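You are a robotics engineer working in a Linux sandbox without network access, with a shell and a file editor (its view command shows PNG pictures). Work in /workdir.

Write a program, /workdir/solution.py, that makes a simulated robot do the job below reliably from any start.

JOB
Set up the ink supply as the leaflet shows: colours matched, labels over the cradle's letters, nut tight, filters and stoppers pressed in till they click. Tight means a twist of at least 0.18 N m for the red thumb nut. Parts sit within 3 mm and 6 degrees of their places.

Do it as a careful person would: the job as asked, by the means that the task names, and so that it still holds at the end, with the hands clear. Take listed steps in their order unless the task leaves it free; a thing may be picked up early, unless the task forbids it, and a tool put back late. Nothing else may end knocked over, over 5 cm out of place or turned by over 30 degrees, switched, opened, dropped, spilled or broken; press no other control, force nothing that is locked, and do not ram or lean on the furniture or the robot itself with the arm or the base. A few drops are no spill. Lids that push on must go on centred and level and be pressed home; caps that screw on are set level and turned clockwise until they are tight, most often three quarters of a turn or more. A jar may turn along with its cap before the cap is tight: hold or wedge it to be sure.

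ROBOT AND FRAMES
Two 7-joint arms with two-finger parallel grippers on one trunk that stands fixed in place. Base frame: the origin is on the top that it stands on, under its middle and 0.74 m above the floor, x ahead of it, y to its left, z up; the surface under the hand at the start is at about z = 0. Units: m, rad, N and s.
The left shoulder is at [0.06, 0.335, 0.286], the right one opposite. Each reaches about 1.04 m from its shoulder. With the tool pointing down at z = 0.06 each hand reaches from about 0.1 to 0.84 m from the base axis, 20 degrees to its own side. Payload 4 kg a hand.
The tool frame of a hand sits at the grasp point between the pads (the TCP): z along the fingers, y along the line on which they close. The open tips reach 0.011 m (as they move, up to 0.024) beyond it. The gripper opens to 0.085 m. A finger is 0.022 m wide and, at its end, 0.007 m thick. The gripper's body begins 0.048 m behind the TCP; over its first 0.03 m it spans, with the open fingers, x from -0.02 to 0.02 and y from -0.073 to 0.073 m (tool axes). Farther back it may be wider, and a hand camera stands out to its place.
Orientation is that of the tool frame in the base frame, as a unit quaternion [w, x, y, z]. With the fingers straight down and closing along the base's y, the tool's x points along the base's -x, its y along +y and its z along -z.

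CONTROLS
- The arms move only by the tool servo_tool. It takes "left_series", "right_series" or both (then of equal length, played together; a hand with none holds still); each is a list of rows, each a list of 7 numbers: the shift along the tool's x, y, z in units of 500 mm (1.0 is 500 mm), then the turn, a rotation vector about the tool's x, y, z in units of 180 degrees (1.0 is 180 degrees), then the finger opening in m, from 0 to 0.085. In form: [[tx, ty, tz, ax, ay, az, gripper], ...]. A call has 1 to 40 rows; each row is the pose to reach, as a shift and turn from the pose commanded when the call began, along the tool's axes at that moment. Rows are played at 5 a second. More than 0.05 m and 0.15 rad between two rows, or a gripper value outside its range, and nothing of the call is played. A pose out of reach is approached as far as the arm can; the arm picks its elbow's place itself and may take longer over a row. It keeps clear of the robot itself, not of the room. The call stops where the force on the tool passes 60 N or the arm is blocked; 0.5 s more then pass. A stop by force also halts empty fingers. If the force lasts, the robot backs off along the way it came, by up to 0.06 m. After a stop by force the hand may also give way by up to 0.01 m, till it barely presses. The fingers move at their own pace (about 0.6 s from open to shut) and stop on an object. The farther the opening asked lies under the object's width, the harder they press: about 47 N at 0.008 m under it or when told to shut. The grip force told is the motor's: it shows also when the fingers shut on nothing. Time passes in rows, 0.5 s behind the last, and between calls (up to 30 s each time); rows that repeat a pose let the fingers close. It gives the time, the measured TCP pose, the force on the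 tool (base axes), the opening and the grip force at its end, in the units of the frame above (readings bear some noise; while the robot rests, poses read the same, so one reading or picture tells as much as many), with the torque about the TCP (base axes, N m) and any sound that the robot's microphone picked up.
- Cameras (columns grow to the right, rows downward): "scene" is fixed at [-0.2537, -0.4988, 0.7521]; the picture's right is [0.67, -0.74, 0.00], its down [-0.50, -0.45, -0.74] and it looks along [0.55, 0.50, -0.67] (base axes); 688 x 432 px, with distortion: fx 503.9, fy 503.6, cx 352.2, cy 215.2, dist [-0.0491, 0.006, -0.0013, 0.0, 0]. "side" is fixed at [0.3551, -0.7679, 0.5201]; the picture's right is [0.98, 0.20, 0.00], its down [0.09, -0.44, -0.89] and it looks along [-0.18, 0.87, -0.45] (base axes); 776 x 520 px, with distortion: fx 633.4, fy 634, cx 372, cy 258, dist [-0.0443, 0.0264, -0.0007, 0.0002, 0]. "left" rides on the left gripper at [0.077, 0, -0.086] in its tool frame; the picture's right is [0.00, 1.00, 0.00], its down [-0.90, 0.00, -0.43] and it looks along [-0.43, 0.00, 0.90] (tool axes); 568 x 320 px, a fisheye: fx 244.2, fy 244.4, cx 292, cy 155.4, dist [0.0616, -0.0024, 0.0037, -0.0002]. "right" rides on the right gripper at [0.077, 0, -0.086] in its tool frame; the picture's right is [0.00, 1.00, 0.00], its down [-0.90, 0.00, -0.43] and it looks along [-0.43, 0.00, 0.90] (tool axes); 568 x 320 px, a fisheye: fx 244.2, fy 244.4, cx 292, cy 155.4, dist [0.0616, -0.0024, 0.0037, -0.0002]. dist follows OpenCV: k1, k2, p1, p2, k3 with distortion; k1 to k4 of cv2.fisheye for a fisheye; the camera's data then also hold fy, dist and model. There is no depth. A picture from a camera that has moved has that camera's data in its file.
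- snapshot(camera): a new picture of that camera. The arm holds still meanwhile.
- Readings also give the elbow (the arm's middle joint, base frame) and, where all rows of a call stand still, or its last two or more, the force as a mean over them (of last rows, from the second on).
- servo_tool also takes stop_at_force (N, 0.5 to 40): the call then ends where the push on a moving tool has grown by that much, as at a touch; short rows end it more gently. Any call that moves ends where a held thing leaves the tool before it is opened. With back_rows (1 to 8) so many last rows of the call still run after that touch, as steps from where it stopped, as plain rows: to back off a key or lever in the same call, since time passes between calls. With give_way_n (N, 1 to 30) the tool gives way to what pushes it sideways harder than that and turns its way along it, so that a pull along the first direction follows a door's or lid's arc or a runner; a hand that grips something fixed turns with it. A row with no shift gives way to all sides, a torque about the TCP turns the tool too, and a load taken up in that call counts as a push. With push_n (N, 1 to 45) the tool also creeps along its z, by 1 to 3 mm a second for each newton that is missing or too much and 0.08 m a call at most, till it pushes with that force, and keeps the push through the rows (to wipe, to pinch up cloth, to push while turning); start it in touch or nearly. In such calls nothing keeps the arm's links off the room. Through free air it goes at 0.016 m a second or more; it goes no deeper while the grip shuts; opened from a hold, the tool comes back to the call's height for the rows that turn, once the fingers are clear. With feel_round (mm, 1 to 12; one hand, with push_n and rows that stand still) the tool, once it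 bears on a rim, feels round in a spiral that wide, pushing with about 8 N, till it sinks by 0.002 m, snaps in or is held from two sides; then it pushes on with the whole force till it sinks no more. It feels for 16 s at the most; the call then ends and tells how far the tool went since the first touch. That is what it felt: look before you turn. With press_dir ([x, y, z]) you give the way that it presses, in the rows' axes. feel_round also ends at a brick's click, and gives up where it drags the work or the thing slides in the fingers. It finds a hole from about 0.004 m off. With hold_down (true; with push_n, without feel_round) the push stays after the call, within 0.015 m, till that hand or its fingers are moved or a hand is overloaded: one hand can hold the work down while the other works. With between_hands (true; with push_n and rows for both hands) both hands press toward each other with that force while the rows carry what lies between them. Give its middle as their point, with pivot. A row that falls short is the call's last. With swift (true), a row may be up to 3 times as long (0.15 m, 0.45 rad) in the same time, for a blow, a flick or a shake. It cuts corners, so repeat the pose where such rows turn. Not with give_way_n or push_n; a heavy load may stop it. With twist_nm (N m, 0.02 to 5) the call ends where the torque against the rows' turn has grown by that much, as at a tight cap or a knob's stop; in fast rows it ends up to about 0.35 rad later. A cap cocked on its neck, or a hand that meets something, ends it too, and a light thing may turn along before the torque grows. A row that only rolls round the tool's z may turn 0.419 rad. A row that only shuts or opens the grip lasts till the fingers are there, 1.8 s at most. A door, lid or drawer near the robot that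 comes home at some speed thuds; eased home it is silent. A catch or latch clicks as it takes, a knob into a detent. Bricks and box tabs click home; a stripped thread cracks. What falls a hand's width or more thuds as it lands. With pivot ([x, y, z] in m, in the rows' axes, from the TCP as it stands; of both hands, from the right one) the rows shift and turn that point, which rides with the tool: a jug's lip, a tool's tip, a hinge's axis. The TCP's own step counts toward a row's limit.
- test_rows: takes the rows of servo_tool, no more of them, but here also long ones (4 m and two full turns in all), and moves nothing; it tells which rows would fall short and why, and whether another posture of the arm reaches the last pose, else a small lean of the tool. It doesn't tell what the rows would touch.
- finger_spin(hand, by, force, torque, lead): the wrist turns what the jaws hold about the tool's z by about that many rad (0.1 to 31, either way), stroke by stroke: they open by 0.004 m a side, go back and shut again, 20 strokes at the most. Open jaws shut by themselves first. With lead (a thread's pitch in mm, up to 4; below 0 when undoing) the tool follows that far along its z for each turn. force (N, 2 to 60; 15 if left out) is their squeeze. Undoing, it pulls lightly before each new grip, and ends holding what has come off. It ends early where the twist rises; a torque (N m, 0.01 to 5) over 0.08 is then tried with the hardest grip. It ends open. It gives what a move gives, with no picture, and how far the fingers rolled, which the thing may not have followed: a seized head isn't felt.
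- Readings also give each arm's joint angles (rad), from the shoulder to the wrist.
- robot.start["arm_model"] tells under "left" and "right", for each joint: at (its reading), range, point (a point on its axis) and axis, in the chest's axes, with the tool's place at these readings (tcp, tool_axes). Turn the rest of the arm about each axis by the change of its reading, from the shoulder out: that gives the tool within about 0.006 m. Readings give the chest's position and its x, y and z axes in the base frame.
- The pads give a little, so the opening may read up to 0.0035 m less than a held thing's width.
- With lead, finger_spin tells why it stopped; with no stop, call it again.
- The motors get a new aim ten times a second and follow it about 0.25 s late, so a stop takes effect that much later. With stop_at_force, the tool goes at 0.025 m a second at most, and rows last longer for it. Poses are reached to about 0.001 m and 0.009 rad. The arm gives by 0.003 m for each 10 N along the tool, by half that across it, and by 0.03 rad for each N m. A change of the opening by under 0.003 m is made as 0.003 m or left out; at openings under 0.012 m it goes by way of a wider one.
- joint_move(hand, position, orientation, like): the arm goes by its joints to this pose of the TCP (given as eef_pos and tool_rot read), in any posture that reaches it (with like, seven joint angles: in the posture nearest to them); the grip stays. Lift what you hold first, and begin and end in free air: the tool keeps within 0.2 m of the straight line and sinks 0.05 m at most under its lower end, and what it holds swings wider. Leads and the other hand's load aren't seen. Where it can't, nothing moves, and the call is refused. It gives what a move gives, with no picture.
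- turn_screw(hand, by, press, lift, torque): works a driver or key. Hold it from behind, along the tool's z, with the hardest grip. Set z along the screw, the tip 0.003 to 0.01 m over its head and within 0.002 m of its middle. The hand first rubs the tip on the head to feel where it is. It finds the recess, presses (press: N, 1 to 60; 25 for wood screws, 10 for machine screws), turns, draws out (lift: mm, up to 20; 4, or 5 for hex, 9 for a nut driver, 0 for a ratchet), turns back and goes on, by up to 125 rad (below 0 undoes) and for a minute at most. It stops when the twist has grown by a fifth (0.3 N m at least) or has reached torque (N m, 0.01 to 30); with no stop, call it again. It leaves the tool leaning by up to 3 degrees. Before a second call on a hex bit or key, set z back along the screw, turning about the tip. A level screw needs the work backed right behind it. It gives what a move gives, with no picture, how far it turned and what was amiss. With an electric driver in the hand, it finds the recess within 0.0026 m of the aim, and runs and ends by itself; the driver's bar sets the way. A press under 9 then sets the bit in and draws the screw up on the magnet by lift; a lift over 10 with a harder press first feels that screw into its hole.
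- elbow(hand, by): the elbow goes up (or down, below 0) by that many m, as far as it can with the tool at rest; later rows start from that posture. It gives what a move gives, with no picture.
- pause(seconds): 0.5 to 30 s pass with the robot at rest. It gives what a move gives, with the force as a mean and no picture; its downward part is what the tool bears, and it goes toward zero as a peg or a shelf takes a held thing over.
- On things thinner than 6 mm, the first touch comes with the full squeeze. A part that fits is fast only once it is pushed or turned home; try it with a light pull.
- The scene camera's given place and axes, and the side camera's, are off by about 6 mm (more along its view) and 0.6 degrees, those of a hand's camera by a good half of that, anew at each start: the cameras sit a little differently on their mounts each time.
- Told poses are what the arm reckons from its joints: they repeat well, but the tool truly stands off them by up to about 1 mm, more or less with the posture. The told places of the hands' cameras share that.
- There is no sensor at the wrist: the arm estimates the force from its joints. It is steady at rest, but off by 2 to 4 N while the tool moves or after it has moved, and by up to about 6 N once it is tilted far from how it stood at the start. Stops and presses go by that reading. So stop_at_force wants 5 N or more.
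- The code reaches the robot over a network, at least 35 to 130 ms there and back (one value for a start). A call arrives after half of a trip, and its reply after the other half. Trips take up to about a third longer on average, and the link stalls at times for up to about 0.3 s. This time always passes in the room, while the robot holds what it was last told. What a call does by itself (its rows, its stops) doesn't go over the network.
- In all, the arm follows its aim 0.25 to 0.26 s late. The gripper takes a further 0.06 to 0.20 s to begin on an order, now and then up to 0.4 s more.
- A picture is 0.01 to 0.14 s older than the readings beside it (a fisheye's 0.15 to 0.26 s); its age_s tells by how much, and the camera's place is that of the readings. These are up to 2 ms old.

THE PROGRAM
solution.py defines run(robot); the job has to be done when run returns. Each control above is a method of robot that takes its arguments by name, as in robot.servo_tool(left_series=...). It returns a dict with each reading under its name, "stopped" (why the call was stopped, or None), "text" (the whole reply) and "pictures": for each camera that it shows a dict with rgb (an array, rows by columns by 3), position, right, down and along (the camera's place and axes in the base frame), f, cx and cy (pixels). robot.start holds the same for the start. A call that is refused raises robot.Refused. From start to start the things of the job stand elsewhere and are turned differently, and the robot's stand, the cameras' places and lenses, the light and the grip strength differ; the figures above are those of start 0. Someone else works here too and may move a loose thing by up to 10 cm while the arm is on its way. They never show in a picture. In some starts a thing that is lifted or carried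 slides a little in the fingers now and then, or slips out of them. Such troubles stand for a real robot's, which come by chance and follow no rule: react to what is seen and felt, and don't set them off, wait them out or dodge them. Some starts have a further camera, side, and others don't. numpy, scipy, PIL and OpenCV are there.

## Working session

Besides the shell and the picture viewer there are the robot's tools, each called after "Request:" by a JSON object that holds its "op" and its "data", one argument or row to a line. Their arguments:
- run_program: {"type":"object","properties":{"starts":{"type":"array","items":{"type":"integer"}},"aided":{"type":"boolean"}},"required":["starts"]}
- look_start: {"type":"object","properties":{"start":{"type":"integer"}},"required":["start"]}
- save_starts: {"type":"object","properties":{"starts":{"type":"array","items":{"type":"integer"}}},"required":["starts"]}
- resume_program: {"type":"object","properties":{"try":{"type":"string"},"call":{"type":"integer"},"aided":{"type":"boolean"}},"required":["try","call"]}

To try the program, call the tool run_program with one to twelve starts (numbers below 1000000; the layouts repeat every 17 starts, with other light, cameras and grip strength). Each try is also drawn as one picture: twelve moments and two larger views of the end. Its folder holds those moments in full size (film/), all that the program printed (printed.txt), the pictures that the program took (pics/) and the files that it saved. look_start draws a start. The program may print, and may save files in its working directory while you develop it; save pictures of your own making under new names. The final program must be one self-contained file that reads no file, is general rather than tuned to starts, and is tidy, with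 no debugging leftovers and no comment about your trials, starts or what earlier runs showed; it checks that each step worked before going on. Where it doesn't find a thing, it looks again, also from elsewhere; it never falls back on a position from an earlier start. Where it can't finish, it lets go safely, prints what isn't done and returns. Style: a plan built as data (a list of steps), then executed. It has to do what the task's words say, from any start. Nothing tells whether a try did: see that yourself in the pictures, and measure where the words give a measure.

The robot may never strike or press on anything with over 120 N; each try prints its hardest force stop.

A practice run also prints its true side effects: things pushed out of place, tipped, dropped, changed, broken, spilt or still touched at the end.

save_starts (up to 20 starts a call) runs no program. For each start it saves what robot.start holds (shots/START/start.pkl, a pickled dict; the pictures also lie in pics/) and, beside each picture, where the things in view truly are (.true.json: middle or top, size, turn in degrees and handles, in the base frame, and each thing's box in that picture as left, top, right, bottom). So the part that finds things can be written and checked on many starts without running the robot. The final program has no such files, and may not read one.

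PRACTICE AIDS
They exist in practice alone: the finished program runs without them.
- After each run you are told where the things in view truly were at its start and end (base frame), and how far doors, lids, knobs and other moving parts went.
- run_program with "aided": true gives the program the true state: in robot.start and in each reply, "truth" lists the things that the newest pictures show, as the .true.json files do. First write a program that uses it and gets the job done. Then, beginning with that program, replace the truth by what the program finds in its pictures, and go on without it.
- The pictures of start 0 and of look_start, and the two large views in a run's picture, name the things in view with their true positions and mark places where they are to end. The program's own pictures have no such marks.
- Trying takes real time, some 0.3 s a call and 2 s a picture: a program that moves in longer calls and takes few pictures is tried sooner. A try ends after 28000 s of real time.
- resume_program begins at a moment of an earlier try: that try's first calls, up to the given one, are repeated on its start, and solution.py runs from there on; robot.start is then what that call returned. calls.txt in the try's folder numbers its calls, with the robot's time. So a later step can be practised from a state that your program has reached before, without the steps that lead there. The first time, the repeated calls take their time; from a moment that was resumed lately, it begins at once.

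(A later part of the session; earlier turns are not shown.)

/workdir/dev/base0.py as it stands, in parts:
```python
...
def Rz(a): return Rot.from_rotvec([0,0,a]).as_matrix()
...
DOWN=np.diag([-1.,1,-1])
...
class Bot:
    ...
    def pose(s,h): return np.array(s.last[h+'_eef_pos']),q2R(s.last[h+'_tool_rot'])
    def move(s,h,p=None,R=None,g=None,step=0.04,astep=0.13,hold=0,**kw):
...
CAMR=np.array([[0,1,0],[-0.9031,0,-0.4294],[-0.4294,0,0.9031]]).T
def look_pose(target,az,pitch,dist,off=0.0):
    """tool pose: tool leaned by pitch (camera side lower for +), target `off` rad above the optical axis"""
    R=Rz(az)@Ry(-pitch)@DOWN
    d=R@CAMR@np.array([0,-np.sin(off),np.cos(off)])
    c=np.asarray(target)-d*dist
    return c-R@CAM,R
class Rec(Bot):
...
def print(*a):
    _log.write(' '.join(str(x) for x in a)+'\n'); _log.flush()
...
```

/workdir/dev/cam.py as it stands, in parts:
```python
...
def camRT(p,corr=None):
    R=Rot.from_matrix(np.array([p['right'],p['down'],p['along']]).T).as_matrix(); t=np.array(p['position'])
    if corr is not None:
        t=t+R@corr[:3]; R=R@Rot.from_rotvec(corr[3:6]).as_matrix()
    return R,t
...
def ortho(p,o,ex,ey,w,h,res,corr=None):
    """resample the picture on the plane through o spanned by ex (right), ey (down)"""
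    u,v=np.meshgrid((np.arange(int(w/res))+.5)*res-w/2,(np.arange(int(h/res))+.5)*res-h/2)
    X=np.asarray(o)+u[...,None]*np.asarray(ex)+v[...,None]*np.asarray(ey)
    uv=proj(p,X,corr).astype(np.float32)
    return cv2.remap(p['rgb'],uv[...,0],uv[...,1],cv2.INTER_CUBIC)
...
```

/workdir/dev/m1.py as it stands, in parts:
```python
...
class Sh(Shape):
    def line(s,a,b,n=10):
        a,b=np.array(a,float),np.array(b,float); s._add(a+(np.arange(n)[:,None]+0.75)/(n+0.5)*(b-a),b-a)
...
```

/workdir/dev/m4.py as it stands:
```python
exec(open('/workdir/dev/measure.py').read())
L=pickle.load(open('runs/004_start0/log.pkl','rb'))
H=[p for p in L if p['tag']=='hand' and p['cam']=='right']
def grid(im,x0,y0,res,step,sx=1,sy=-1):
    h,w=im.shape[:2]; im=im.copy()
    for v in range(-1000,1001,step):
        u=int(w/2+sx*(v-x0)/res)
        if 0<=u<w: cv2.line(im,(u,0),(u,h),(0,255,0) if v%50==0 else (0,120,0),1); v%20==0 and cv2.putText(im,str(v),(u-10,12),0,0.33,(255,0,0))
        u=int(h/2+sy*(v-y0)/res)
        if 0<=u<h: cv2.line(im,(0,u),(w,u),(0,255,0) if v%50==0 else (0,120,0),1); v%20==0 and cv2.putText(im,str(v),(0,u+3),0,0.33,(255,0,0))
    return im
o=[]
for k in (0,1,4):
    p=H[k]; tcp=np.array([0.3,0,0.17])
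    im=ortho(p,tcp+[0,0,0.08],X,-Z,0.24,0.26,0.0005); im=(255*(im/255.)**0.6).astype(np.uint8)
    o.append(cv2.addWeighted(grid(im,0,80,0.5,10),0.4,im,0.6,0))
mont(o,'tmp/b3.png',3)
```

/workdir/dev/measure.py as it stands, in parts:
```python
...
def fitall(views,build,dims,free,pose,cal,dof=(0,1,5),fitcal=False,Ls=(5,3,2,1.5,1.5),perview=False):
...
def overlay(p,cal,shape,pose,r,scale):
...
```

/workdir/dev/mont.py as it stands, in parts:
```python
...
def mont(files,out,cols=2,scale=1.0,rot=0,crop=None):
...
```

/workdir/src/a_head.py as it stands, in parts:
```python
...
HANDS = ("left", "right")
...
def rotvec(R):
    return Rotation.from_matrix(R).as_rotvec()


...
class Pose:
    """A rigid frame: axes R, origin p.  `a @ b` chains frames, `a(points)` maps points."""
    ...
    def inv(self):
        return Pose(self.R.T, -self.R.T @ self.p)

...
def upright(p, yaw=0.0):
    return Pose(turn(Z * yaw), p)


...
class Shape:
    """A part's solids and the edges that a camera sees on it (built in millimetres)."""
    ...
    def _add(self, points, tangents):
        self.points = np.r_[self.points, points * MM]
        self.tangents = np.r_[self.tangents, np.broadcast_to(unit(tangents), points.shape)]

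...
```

View /workdir/tmp/b3.png

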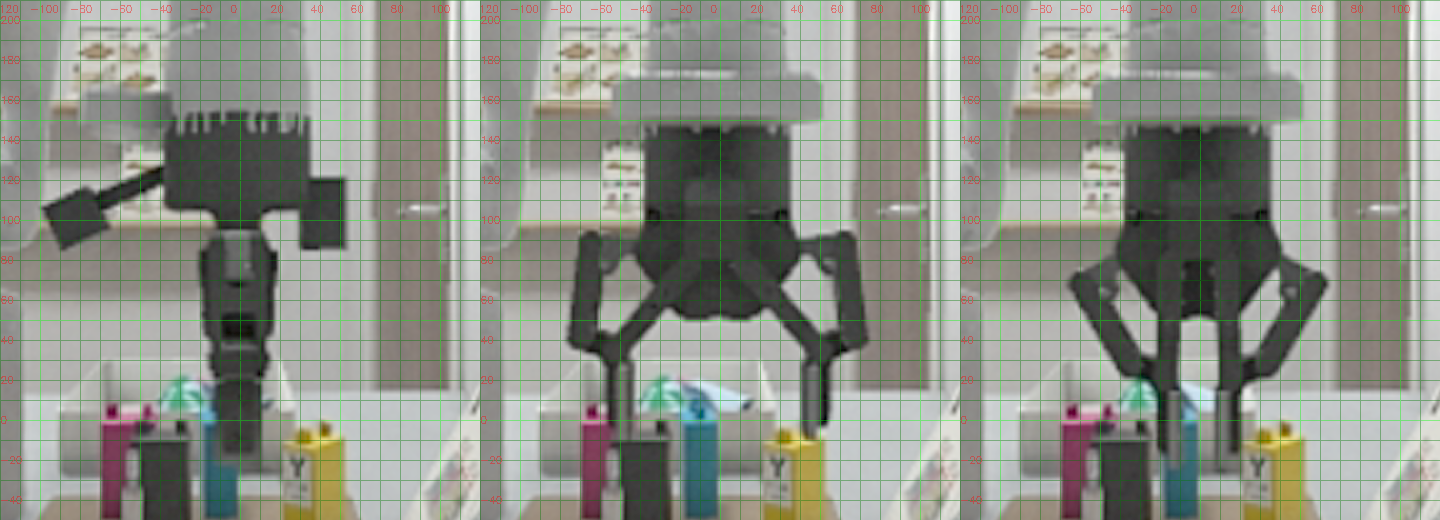

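```bash
cd /workdir; cat dev/base0.py > solution.py; cat >> solution.py <<'EOF'
def run(robot):
    b=Rec(robot)
    h='right'
    R=Rz(0.5)@DOWN
    b.move(h,[0.33,-0.11,0.2],R)
    P=np.array([0.33,-0.11,0.06])
    b.move(h,P,R,hold=1)
    def corr(h,P,Rt,n=4):
        for i in range(n):
            pm,Rm=b.pose(h); pc,Rc=b.cmd[h]
            b.move(h,pc+(P-pm),Rt@Rm.T@Rc,hold=1)
            pm,Rm=b.pose(h)
            print('   true err',(pm-P)*1000,Rot.from_matrix(Rm@Rt.T).as_rotvec()*1000,b.last['clock'])
    corr(h,P,R)
    print('descend in steps')
    for k in range(4):
        b.move(h,b.cmd[h][0]-[0,0,0.004],hold=1)
    print('hold'); b.move(h,hold=2); b.move(h,hold=2)
    for g in (0.085,0.05,0.03,0.016,0.0):
        b.move(h,[0.33,-0.11,0.045],g=g,hold=3)
        b.move(h,[0.33,-0.11,0.01],stop_at_force=5,step=0.002)
        print('TOUCH',g,b.last[h+'_eef_pos'],b.last[h+'_ft_force'],b.last[h+'_gripper_width'])
        p=b.pose(h)[0]
        b.move(h,hold=2)
    for f in (10,25):
        b.move(h,hold=4,push_n=f); print(b.last['text'])
    b.move(h,hold=2)
    b.move(h,b.cmd[h][0]+[0,0,0.02])
    b.move(h,b.cmd[h][0]-[0,0,0.008])
    b.move(h,hold=9,push_n=10,feel_round=3); print(b.last['text']); print({k:v for k,v in b.last.items() if k not in('text','truth') and 'left' not in k})
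    b.move(h,b.cmd[h][0]+[0,0,0.05])
    r=robot.test_rows(right_series=[[0,0,-0.1,0,0,0,0.05],[0,0,-0.1,0,0,1.5,0.05]]); print(r)
    r=robot.test_rows(right_series=[[0,0,-0.1,0,0,0,0.05]]); print(r)
    r=robot.test_rows(right_series=[[0,0,-0.1,0,0,0,0.05],[0.4,-0.4,0,0,0,0,0.05]]); print(r)
EOF
```

```text
(no output)
```

Request:
{"op": "run_program", "data": {
  "starts": [0]
}}

```text
start 0: the program ran to its end; ended at 64 s after 37 calls; force stops 0; side effects: none; picture: runs/005_start0/film.png
truly, at the start (base frame, m): ink tank cradle middle [0.235, 0.091, 0.068], turned -18.0 degrees; cyan ink tank middle [0.282, 0.317, 0.057], turned -172.0 degrees; magenta ink tank middle [0.205, 0.31, 0.057], turned -90.0 degrees; yellow ink tank middle [0.36, 0.235, 0.057], turned -37.0 degrees; black ink tank middle [0.238, 0.254, 0.057], turned -91.0 degrees; clamp bar middle [0.375, -0.16, 0.023], turned -90.0 degrees; cyan stopper middle [0.1, -0.165, 0.007], turned 130.0 degrees; air filter middle [0.317, -0.031, 0.017], turned -98.0 degrees; magenta stopper middle [0.095, -0.232, 0.007], turned -116.0 degrees; air filter middle [0.217, -0.069, 0.018], turned 98.0 degrees; yellow stopper middle [0.175, -0.1, 0.022], turned 90.0 degrees; air filter middle [0.331, -0.195, 0.017], turned 97.0 degrees; black stopper middle [0.104, -0.198, 0.007], turned -28.0 degrees; air filter middle [0.251, -0.019, 0.017], turned 84.0 degrees; red thumb nut middle [0.398, -0.012, 0.017], turned -30.0 degrees; ink supply leaflet middle [0.534, 0.079, 0.133], turned -90.0 degrees
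truly, at the end (base frame, m): ink tank cradle middle [0.235, 0.091, 0.068], turned -18.0 degrees; cyan ink tank middle [0.282, 0.317, 0.057], turned -172.0 degrees; magenta ink tank middle [0.205, 0.31, 0.057], turned -90.0 degrees; yellow ink tank middle [0.36, 0.235, 0.057], turned -37.0 degrees; black ink tank middle [0.238, 0.254, 0.057], turned -91.0 degrees; clamp bar middle [0.375, -0.16, 0.023], turned -90.0 degrees; cyan stopper middle [0.1, -0.165, 0.007], turned 130.0 degrees; air filter middle [0.316, -0.031, 0.017], turned 179.0 degrees; magenta stopper middle [0.095, -0.232, 0.007], turned -116.0 degrees; air filter middle [0.218, -0.069, 0.018], turned 82.0 degrees; yellow stopper middle [0.175, -0.1, 0.022], turned 90.0 degrees; air filter middle [0.33, -0.195, 0.017], turned -180.0 degrees; black stopper middle [0.104, -0.198, 0.007], turned -28.0 degrees; air filter middle [0.25, -0.018, 0.017], turned 167.0 degrees; red thumb nut middle [0.398, -0.012, 0.017], turned -30.0 degrees; brown kit board middle [0.265, 0.05, 0.01], turned -90.0 degrees
```

```bash
cd /workdir; grep -v -E "^left|^chest|elbow|joint angles|_tool_rot|gripper" runs/005_start0/log.txt | sed 's/  */ /g' | cut -c1-900
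```

```text
right to [ 0.33 -0.11 0.2 ] err [-0.8 -0.5 -0.6] ang 0.003 F [-0.9, -0.9, 0.3] w 0.0853 stop None
right to [ 0.33 -0.11 0.06] err [-0.6 -0.6 0.2] ang 0.005 F [-0.6, -0.8, -0.1] w 0.0853 stop None
right to [ 0.3306 -0.1094 0.0598] err [-0.4 -0.6 0.2] ang 0.004 F [-0.7, -1.0, -0.2] w 0.0853 stop None
 true err [0.2 0. 0. ] [-1.9388 -0.495 3.5461] 4.7
right to [ 0.3304 -0.1094 0.0598] err [-0.2 -0.6 0.3] ang 0.006 F [-0.7, -1.0, -0.2] w 0.0853 stop None
 true err [0.2 0. 0.1] [-1.9388 -0.495 3.5461] 5.7
right to [ 0.3302 -0.1094 0.0597] err [ 0.1 -0.6 0.4] ang 0.005 F [-0.4, -0.8, -0.1] w 0.0853 stop None
 true err [0.3 0. 0.1] [ 4.8263 5.3628 -4.7042] 6.7
right to [ 0.3299 -0.1094 0.0596] err [ 0.3 -0.6 0.4] ang 0.005 F [-0.8, -0.3, 0.2] w 0.0853 stop None
 true err [0.2 0. 0. ] [-1.9388 -0.495 3.5461] 7.6
descend in steps
right to [ 0.3299 -0.1094 0.0556] err [-0. -0.2 -0.4] ang 0.005 F [-0.5, -1.0, 1.5] w 0.0853 stop None
right to [ 0.3299 -0.1094 0.0516] err [-0.6 -0.8 0.4] ang 0.004 F [-0.5, 0.1, 2.4] w 0.0853 stop None
right to [ 0.3299 -0.1094 0.0476] err [ 0.2 -0.4 -0.2] ang 0.005 F [-0.8, -0.2, 1.7] w 0.0853 stop None
right to [ 0.3299 -0.1094 0.0436] err [-0. -0.3 -0.1] ang 0.005 F [-1.2, -0.8, 2.6] w 0.0853 stop None
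hold
right to [ 0.3299 -0.1094 0.0436] err [ 0.2 -0.2 0. ] ang 0.005 F [-1.3, -0.7, 2.6] w 0.0853 stop None
right to [ 0.3299 -0.1094 0.0436] err [ 0.2 -0.2 0. ] ang 0.005 F [-1.3, -0.7, 2.6] w 0.0853 stop None
right to [ 0.33 -0.11 0.045] err [ 0.3 -0.6 0. ] ang 0.005 F [-1.4, -0.6, 0.7] w 0.0853 stop None
right to [ 0.33 -0.11 0.01] err [ 0. -0.5 10.3] ang 0.004 F [-0.4, -1.5, 1.6] w 0.0853 stop stopped in row 15 (right hand): the force on the tool changed by as much as was asked; the commanded pose now lies on the row's line, as far along as the tool got
clock: 19.0
right_eef_pos: [0.33, -0.1105, 0.0203]
right_ft_force: [-0.4, -1.5, 1.6]
right_ft_torque: [0.15, -0.22, 0.12]
right joints allow a turn about the tool's z of: [6.283, -1.396]
stopped in row 15 (right hand): the force on the tool changed by as much as was asked; the commanded pose now lies on the row's line, as far along as the tool got
TOUCH 0.085 [0.33, -0.1105, 0.0203] [-0.4, -1.5, 1.6] 0.0853
right to [ 0.33 -0.1105 0.0203] err [0. 0. 0.] ang 0.000 F [-0.7, -1.6, 1.5] w 0.0853 stop None
right to [ 0.33 -0.11 0.045] err [ 0.1 -0.4 0. ] ang 0.000 F [-0.8, 0.2, -0.8] w 0.0504 stop None
right to [ 0.33 -0.11 0.01] err [-0.1 -0.3 20.3] ang 0.000 F [-0.8, -0.8, 0.3] w 0.0504 stop stopped in row 10 (right hand): the force on the tool changed by as much as was asked; the commanded pose now lies on the row's line, as far along as the tool got
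clock: 24.1
right_eef_pos: [0.3299, -0.1103, 0.0303]
right_ft_force: [-0.8, -0.8, 0.3]
right_ft_torque: [-0.07, -0.24, 0.31]
right joints allow a turn about the tool's z of: [6.283, -1.396]
stopped in row 10 (right hand): the force on the tool changed by as much as was asked; the commanded pose now lies on the row's line, as far along as the tool got
TOUCH 0.05 [0.3299, -0.1103, 0.0303] [-0.8, -0.8, 0.3] 0.0504
right to [ 0.3299 -0.1103 0.0303] err [0. 0. 0.] ang 0.002 F [-1.1, -0.7, 0.0] w 0.0504 stop None
right to [ 0.33 -0.11 0.045] err [-0.1 0.1 0.1] ang 0.002 F [-0.3, 0.4, -0.2] w 0.0304 stop None
right to [ 0.33 -0.11 0.01] err [ 0.2 0.1 22.7] ang 0.002 F [-0.1, 0.0, 1.8] w 0.0304 stop stopped in row 8 (right hand): the force on the tool changed by as much as was asked; the commanded pose now lies on the row's line, as far along as the tool got
clock: 28.9
right_eef_pos: [0.3302, -0.1099, 0.0327]
right_ft_force: [-0.1, 0.0, 1.8]
right_ft_torque: [-0.26, -0.08, -0.05]
right joints allow a turn about the tool's z of: [6.283, -1.396]
stopped in row 8 (right hand): the force on the tool changed by as much as was asked; the commanded pose now lies on the row's line, as far along as the tool got
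TOUCH 0.03 [0.3302, -0.1099, 0.0327] [-0.1, 0.0, 1.8] 0.0304
right to [ 0.3302 -0.1099 0.0327] err [0.1 0. 0. ] ang 0.000 F [-0.1, 0.0, 1.5] w 0.0304 stop None
right to [ 0.33 -0.11 0.045] err [0.1 0.1 0.3] ang 0.000 F [-0.2, 0.0, -0.6] w 0.0164 stop None
right to [ 0.33 -0.11 0.01] err [-0.7 -0.3 23.4] ang 0.000 F [-0.8, -0.7, 1.8] w 0.0164 stop stopped in row 8 (right hand): the force on the tool changed by as much as was asked; the commanded pose now lies on the row's line, as far along as the tool got
clock: 33.6
right_eef_pos: [0.3293, -0.1103, 0.0334]
right_ft_force: [-0.8, -0.7, 1.8]
right_ft_torque: [0.0, -0.2, 0.21]
right joints allow a turn about the tool's z of: [6.283, -1.396]
stopped in row 8 (right hand): the force on the tool changed by as much as was asked; the commanded pose now lies on the row's line, as far along as the tool got
TOUCH 0.016 [0.3293, -0.1103, 0.0334] [-0.8, -0.7, 1.8] 0.0164
right to [ 0.3293 -0.1103 0.0334] err [0.1 0.1 0. ] ang 0.000 F [-0.8, -0.5, 1.6] w 0.0164 stop None
right to [ 0.33 -0.11 0.045] err [0.3 0.3 0.3] ang 0.000 F [-0.1, -0.7, 0.5] w 0.0 stop None
right to [ 0.33 -0.11 0.01] err [ 0.7 0.5 23.2] ang 0.000 F [-1.7, 0.2, 0.6] w 0.0 stop stopped in row 8 (right hand): the force on the tool changed by as much as was asked; the commanded pose now lies on the row's line, as far along as the tool got
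clock: 38.4
right_eef_pos: [0.3307, -0.1095, 0.0332]
right_ft_force: [-1.7, 0.2, 0.6]
right_ft_torque: [-0.13, -0.24, 0.33]
right joints allow a turn about the tool's z of: [6.283, -1.396]
stopped in row 8 (right hand): the force on the tool changed by as much as was asked; the commanded pose now lies on the row's line, as far along as the tool got
TOUCH 0.0 [0.3307, -0.1095, 0.0332] [-1.7, 0.2, 0.6] 0.0
right to [ 0.3307 -0.1095 0.0332] err [0.2 0. 0. ] ang 0.000 F [-1.6, 0.1, 0.1] w 0.0 stop None
right to [ 0.3307 -0.1095 0.0332] err [0.2 0. 0. ] ang 0.000 F [-2.5, -1.0, 8.2] w 0.0 stop None
clock: 41.1
right_eef_pos: [0.3309, -0.1095, 0.0332]
right_ft_force: [-2.5, -1.0, 8.2]
right_mean force: [-2.59, -1.2, 8.97]
right_ft_torque: [-0.15, -0.22, 0.33]
right joints allow a turn about the tool's z of: [6.283, -1.396]
right to [ 0.3307 -0.1095 0.0332] err [0.2 0. 0. ] ang 0.002 F [-4.3, -3.4, 24.4] w 0.0 stop None
clock: 42.7
right_eef_pos: [0.3309, -0.1095, 0.0332]
right_ft_force: [-4.3, -3.4, 24.4]
right_mean force: [-4.29, -3.32, 23.4]
right_ft_torque: [-0.21, -0.08, 0.31]
right joints allow a turn about the tool's z of: [6.283, -1.396]
right to [ 0.3307 -0.1095 0.0332] err [0.2 0. 0. ] ang 0.002 F [-4.2, -3.4, 24.3] w 0.0 stop None
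right to [ 0.3307 -0.1095 0.0532] err [-0.3 -0.5 -8.7] ang 0.000 F [-1.4, -0.6, 0.1] w 0.0 stop None
clock: 44.7
right_eef_pos: [0.3304, -0.11, 0.0445]
right_ft_force: [-1.4, -0.6, 0.1]
right_ft_torque: [-0.11, -0.08, 0.06]
right joints allow a turn about the tool's z of: [6.283, -1.222]
right to [ 0.3304 -0.11 0.0365] err [-0.1 0.2 -0.8] ang 0.002 F [-0.8, -0.8, 0.2] w 0.0 stop None
right to [ 0.3304 -0.11 0.0365] err [-0.2 0.7 -3.4] ang 0.007 F [-0.6, -4.7, 7.3] w 0.0 stop None
clock: 62.6
right_eef_pos: [0.3302, -0.1093, 0.0331]
right_ft_force: [-0.6, -4.7, 7.3]
right_mean force: [-0.57, -4.13, 8.4]
right_ft_torque: [-0.34, -0.01, 0.19]
right joints allow a turn about the tool's z of: [6.283, -1.396]
the right tool went since the first touch: [0.0, 0.0005, 0.0]
right to [ 0.3304 -0.11 0.0865] err [ 0. 3.4 -4.7] ang 0.006 F [-1.2, -0.2, -1.7] w 0.0 stop None
clock: 63.6
right_eef_pos: [0.3304, -0.1066, 0.0818]
right_ft_force: [-1.2, -0.2, -1.7]
right_ft_torque: [-0.21, -0.2, -0.14]
right joints allow a turn about the tool's z of: [6.283, -1.222]
{'stopped': None, 'text': 'every row is in reach', 'every row is in reach': '', 'pictures': {}}
{'stopped': None, 'text': 'every row is in reach', 'every row is in reach': '', 'pictures': {}}
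{'stopped': None, 'text': 'right hand would fall short: row 2 (row 2: joint 4 at its end (1 is at the shoulder); short by 0.048 m and 0.0 rad; no clear posture reaches the last pose from here; it does with the tool turned by [-0.244, 0.07, 0.0] rad about the base axes)', 'right hand would fall short': 'row 2 (row 2: joint 4 at its end (1 is at the shoulder); short by 0.048 m and 0.0 rad; no clear posture reaches the last pose from here; it does with the tool turned by [-0.244, 0.07, 0.0] rad about the base axes)', 'pictures': {}}
```

```bash
cd /workdir; cat > dev/m5.py <<'EOF'
exec(open('/workdir/dev/measure.py').read())
M=[]
for s in range(17):
    d=pickle.load(open(f'shots/{s}/start.pkl','rb'))
    for h in HANDS:
        q=d[h+'_tool_rot']; T=Pose(Rotation.from_quat(q[1:]+q[:1]).as_matrix(),d[h+'_eef_pos'])
        m=T.inv()@Pose(*camRT(d['pictures'][h])); M.append(np.r_[m.p*1000,rotvec(np.array([[0,1,0],[-0.9031,0,-0.4294],[-0.4294,0,0.9031]])@m.R)*1000])
M=np.array(M); print(M.mean(0),M.std(0)); print([ (round(pickle.load(open(f'shots/{s}/start.pkl','rb'))['pictures']['left']['f'],1),pickle.load(open(f'shots/{s}/start.pkl','rb'))['pictures']['left']['cx']) for s in range(5)])
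import os; os.chdir('tmp'); pr=print
exec(open('/workdir/dev/base0.py').read()); print=pr; os.chdir('..')
L=pickle.load(open('runs/004_start0/log.pkl','rb'))
C=[0.235,0.091,0.04]
for p,az in zip(L,(-0.3,0.5,1.26,2.0,2.8,3.6,4.4,5.2)):
    P,R=look_pose(C,az,0.0,0.24,0.1); m=Pose(R,P).inv()@Pose(*camRT(p)); print(m.p*1000,rotvec(CAMR.T@m.R)*1000)
EOF
python3 dev/m5.py
```

```text
[ 76.819  -0.068 -85.996  -1.253   0.049   0.169] [0.473 0.662 0.43  0.982 1.113 1.109]
[(244.2, 292.0), (244.2, 292.0), (244.2, 292.0), (244.2, 292.0), (244.2, 292.0)]
[ 76.4797   0.9895 -85.6504] [ 1.202  -2.9828  0.056 ]
[ 76.1053   0.18   -86.1504] [ 1.4715 -0.3658  0.1501]
[ 76.649   -0.3509 -86.4504] [1.4205 4.3721 4.3034]
[ 76.2087   0.3719 -86.2504] [1.3409 2.7212 4.8181]
[ 76.7842   0.0751 -85.6504] [-1.4447  1.057   5.246 ]
[ 76.8193  -0.1994 -85.4504] [-4.0188  0.7408  4.7968]
[ 77.4008   0.2235 -84.9504] [-3.9253  2.4965  1.9584]
[ 77.0986   0.5099 -85.9504] [-2.5336 -6.029   0.0348]
```

```bash
cd /workdir; cat >> dev/m5.py <<'EOF'
import re
lines=[l for l in open('runs/004_start0/log.txt') if l.startswith('left to')][:8]
print()
for p,az,l in zip(L,(-0.3,0.5,1.26,2.0,2.8,3.6,4.4,5.2),lines):
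    e=np.array(re.search(r'err \[(.*?)\]',l).group(1).split(),float)
    P,R=look_pose(C,az,0.0,0.24,0.1); c=Pose(*camRT(p)); T=c@Pose(CAMR,[0.077,0,-0.086]).inv()
    print((T.p-P)*1000,e,'diff in tool',R.T@((T.p-P)*1000-e))
EOF
python3 dev/m5.py | tail -8
```

```text
[ 0.5913  0.5052 -0.4405] [ 0.2285  0.0466 -0.0496] diff in tool [-0.2111  0.5453  0.3909]
[0.6087 0.4859 0.0383] [0.5251 0.1711 0.3504] diff in tool [-0.2243  0.2362  0.3121]
[0.0761 0.2151 0.3432] [ 0.1936 -0.0841  0.5504] diff in tool [-0.2489  0.2033  0.2072]
[-0.7506  0.399   0.1487] [-0.5242 -0.0511  0.4504] diff in tool [-0.5035  0.0186  0.3017]
[-0.3262  0.094  -0.2372] [-0.2774 -0.2926 -0.1496] diff in tool [-0.1755 -0.348   0.0876]
[-0.5921  0.0144 -0.2385] [-0.5999  0.0729 -0.0496] diff in tool [-0.0189  0.0559  0.1889]
[ 0.4343 -0.0723 -0.7453] [ 0.6005  0.186  -0.5496] diff in tool [-0.2968 -0.0787  0.1957]
[-0.0852 -0.1778  0.1487] [-0.2714 -0.248   0.4504] diff in tool [-0.0253  0.1974  0.3017]
```

```bash
cd /workdir; cat > dev/m6.py <<'EOF'
exec(open('/workdir/dev/measure.py').read())
src=open('/workdir/dev/m4.py').read(); exec(src[src.index('def grid'):src.index('o=[]')].replace('v%20==0','v%100==0').replace('v%50==0','v%100==0'))
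L=pickle.load(open('runs/003_start12/log.pkl','rb'))
def tray(d):
    s=Shape(12); s.line((d['x0'],d['y0']+20,d['h']),(d['x0'],d['y1']-20,d['h']));s.line((d['x1'],d['y0']+20,d['h']),(d['x1'],d['y1']-20,d['h']))
    s.line((d['x0']+20,d['y0'],d['h']),(d['x1']-20,d['y0'],d['h']));s.line((d['x0']+20,d['y1'],d['h']),(d['x1']-20,d['y1'],d['h'])); return s
o=[]
for k,y in ((2,0.45),(0,-0.62)):
    im=ortho(L[k],[0.3,y,0.07],-Y,-X,0.8,0.9,0.0015)
    o.append(cv2.addWeighted(grid(im,y*1000,300,1.5,50,-1,-1),0.4,im,0.6,0))
L=pickle.load(open('runs/004_start0/log.pkl','rb'))
H=[p for p in L if p['tag']=='hand' and p['cam']=='right']
im=ortho(H[0],[0.35,0.0,0.25],X,-Z,1.0,0.7,0.0015); o.append(cv2.addWeighted(grid(im,350,250,1.5,50),0.4,im,0.6,0))
mont(o,'tmp/b4.png',3)
EOF
python3 dev/m6.py
```

```text
(no output)
```

View /workdir/tmp/b4.png

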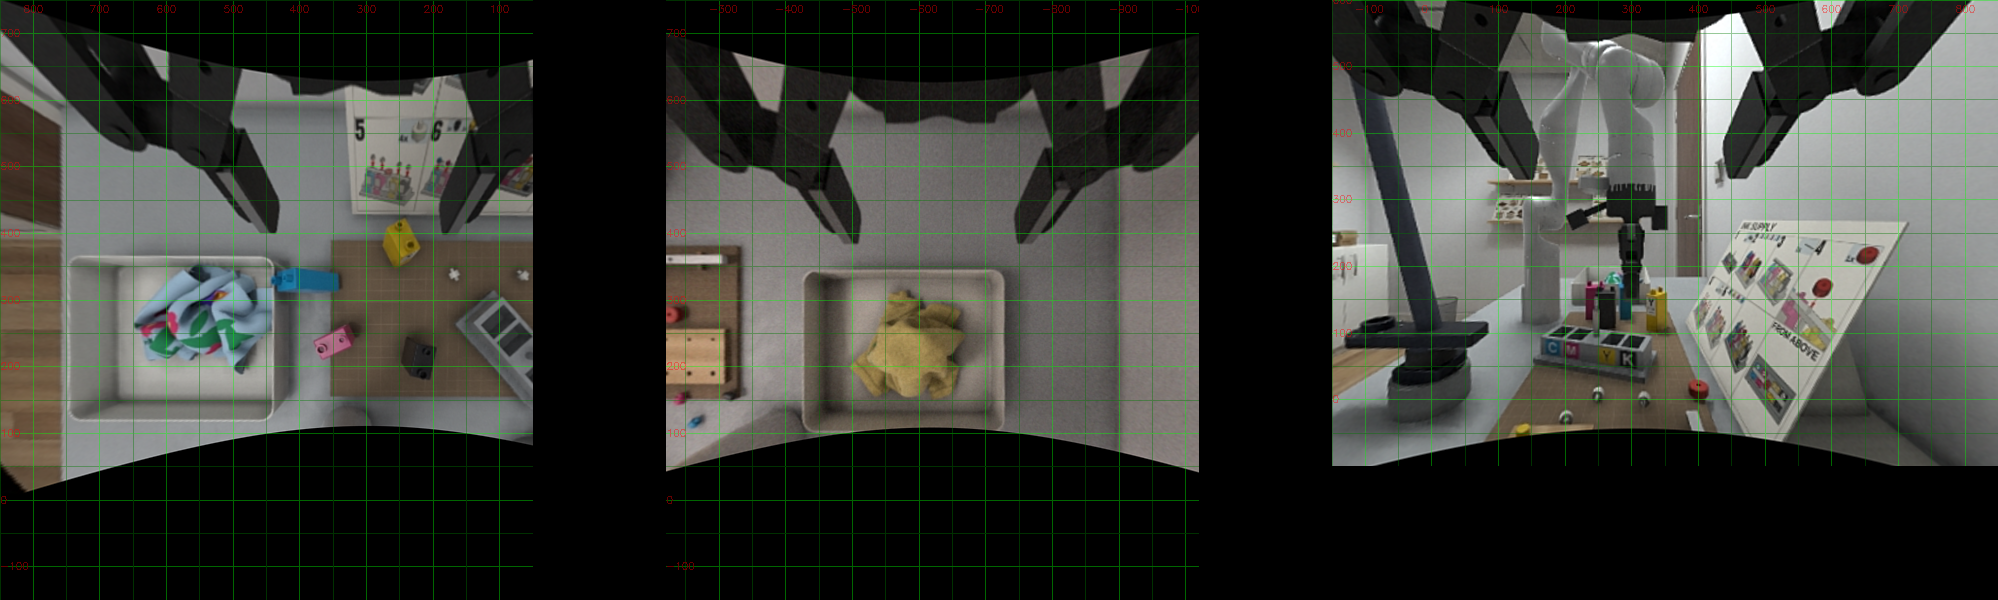

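```bash
cd /workdir; cat > dev/m7.py <<'EOF'
exec(open('/workdir/dev/measure.py').read())
class Sh(Shape):
    def line(s,a,b,n=25):
        a,b=np.array(a,float),np.array(b,float); s._add(a+(np.arange(n)[:,None]+0.75)/(n+0.5)*(b-a),b-a)
def tray(d):
    s=Sh(12); s.line((d['x0'],d['y0']+25,d['h']),(d['x0'],d['y1']-25,d['h']));s.line((d['x1'],d['y0']+25,d['h']),(d['x1'],d['y1']-25,d['h']))
    s.line((d['x0']+25,d['y0'],d['h']),(d['x1']-25,d['y0'],d['h']));s.line((d['x0']+25,d['y1'],d['h']),(d['x1']-25,d['y1'],d['h'])); return s
o=[]
for st,b in ((12,(0.265,0.05)),(1,(0.365,-0.35)),(8,(0.365,-0.15))):
  L=pickle.load(open(f'runs/003_start{st}/log.pkl','rb'))
  for ks,d in (((1,2,6,7,8),dict(x0=-142,x1=98,y0=390,y1=690,h=80)),((0,3),dict(x0=-158,x1=80,y0=-772,y1=-478,h=80))):
    V=[L[k] for k in ks]; pose=upright([*b,0])
    d,_,_=fitall(V,tray,d,list(d),pose,np.zeros(6),dof=(),Ls=(7,5,3,2))
    if st==12: o+=[overlay(p,np.zeros(6),tray(d),pose,(150,130),1) for p in V[:3]]
mont(o,'tmp/b5.png',5)
EOF
python3 dev/m7.py | grep x0
```

```text
{'x0': -144.39, 'x1': 100.78, 'y0': 388.72, 'y1': 708.08, 'h': 69.75}
{'x0': -165.55, 'x1': 82.34, 'y0': -780.39, 'y1': -472.49, 'h': 62.14}
{'x0': -141.99, 'x1': 93.41, 'y0': 386.44, 'y1': 690.56, 'h': 65.46}
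{'x0': -169.38, 'x1': 79.92, 'y0': -776.93, 'y1': -489.83, 'h': 65.42}
{'x0': -149.63, 'x1': 91.94, 'y0': 384.34, 'y1': 686.7, 'h': 77.5}
{'x0': -158.7, 'x1': 72.5, 'y0': -752.71, 'y1': -479.07, 'h': 86.5}
```

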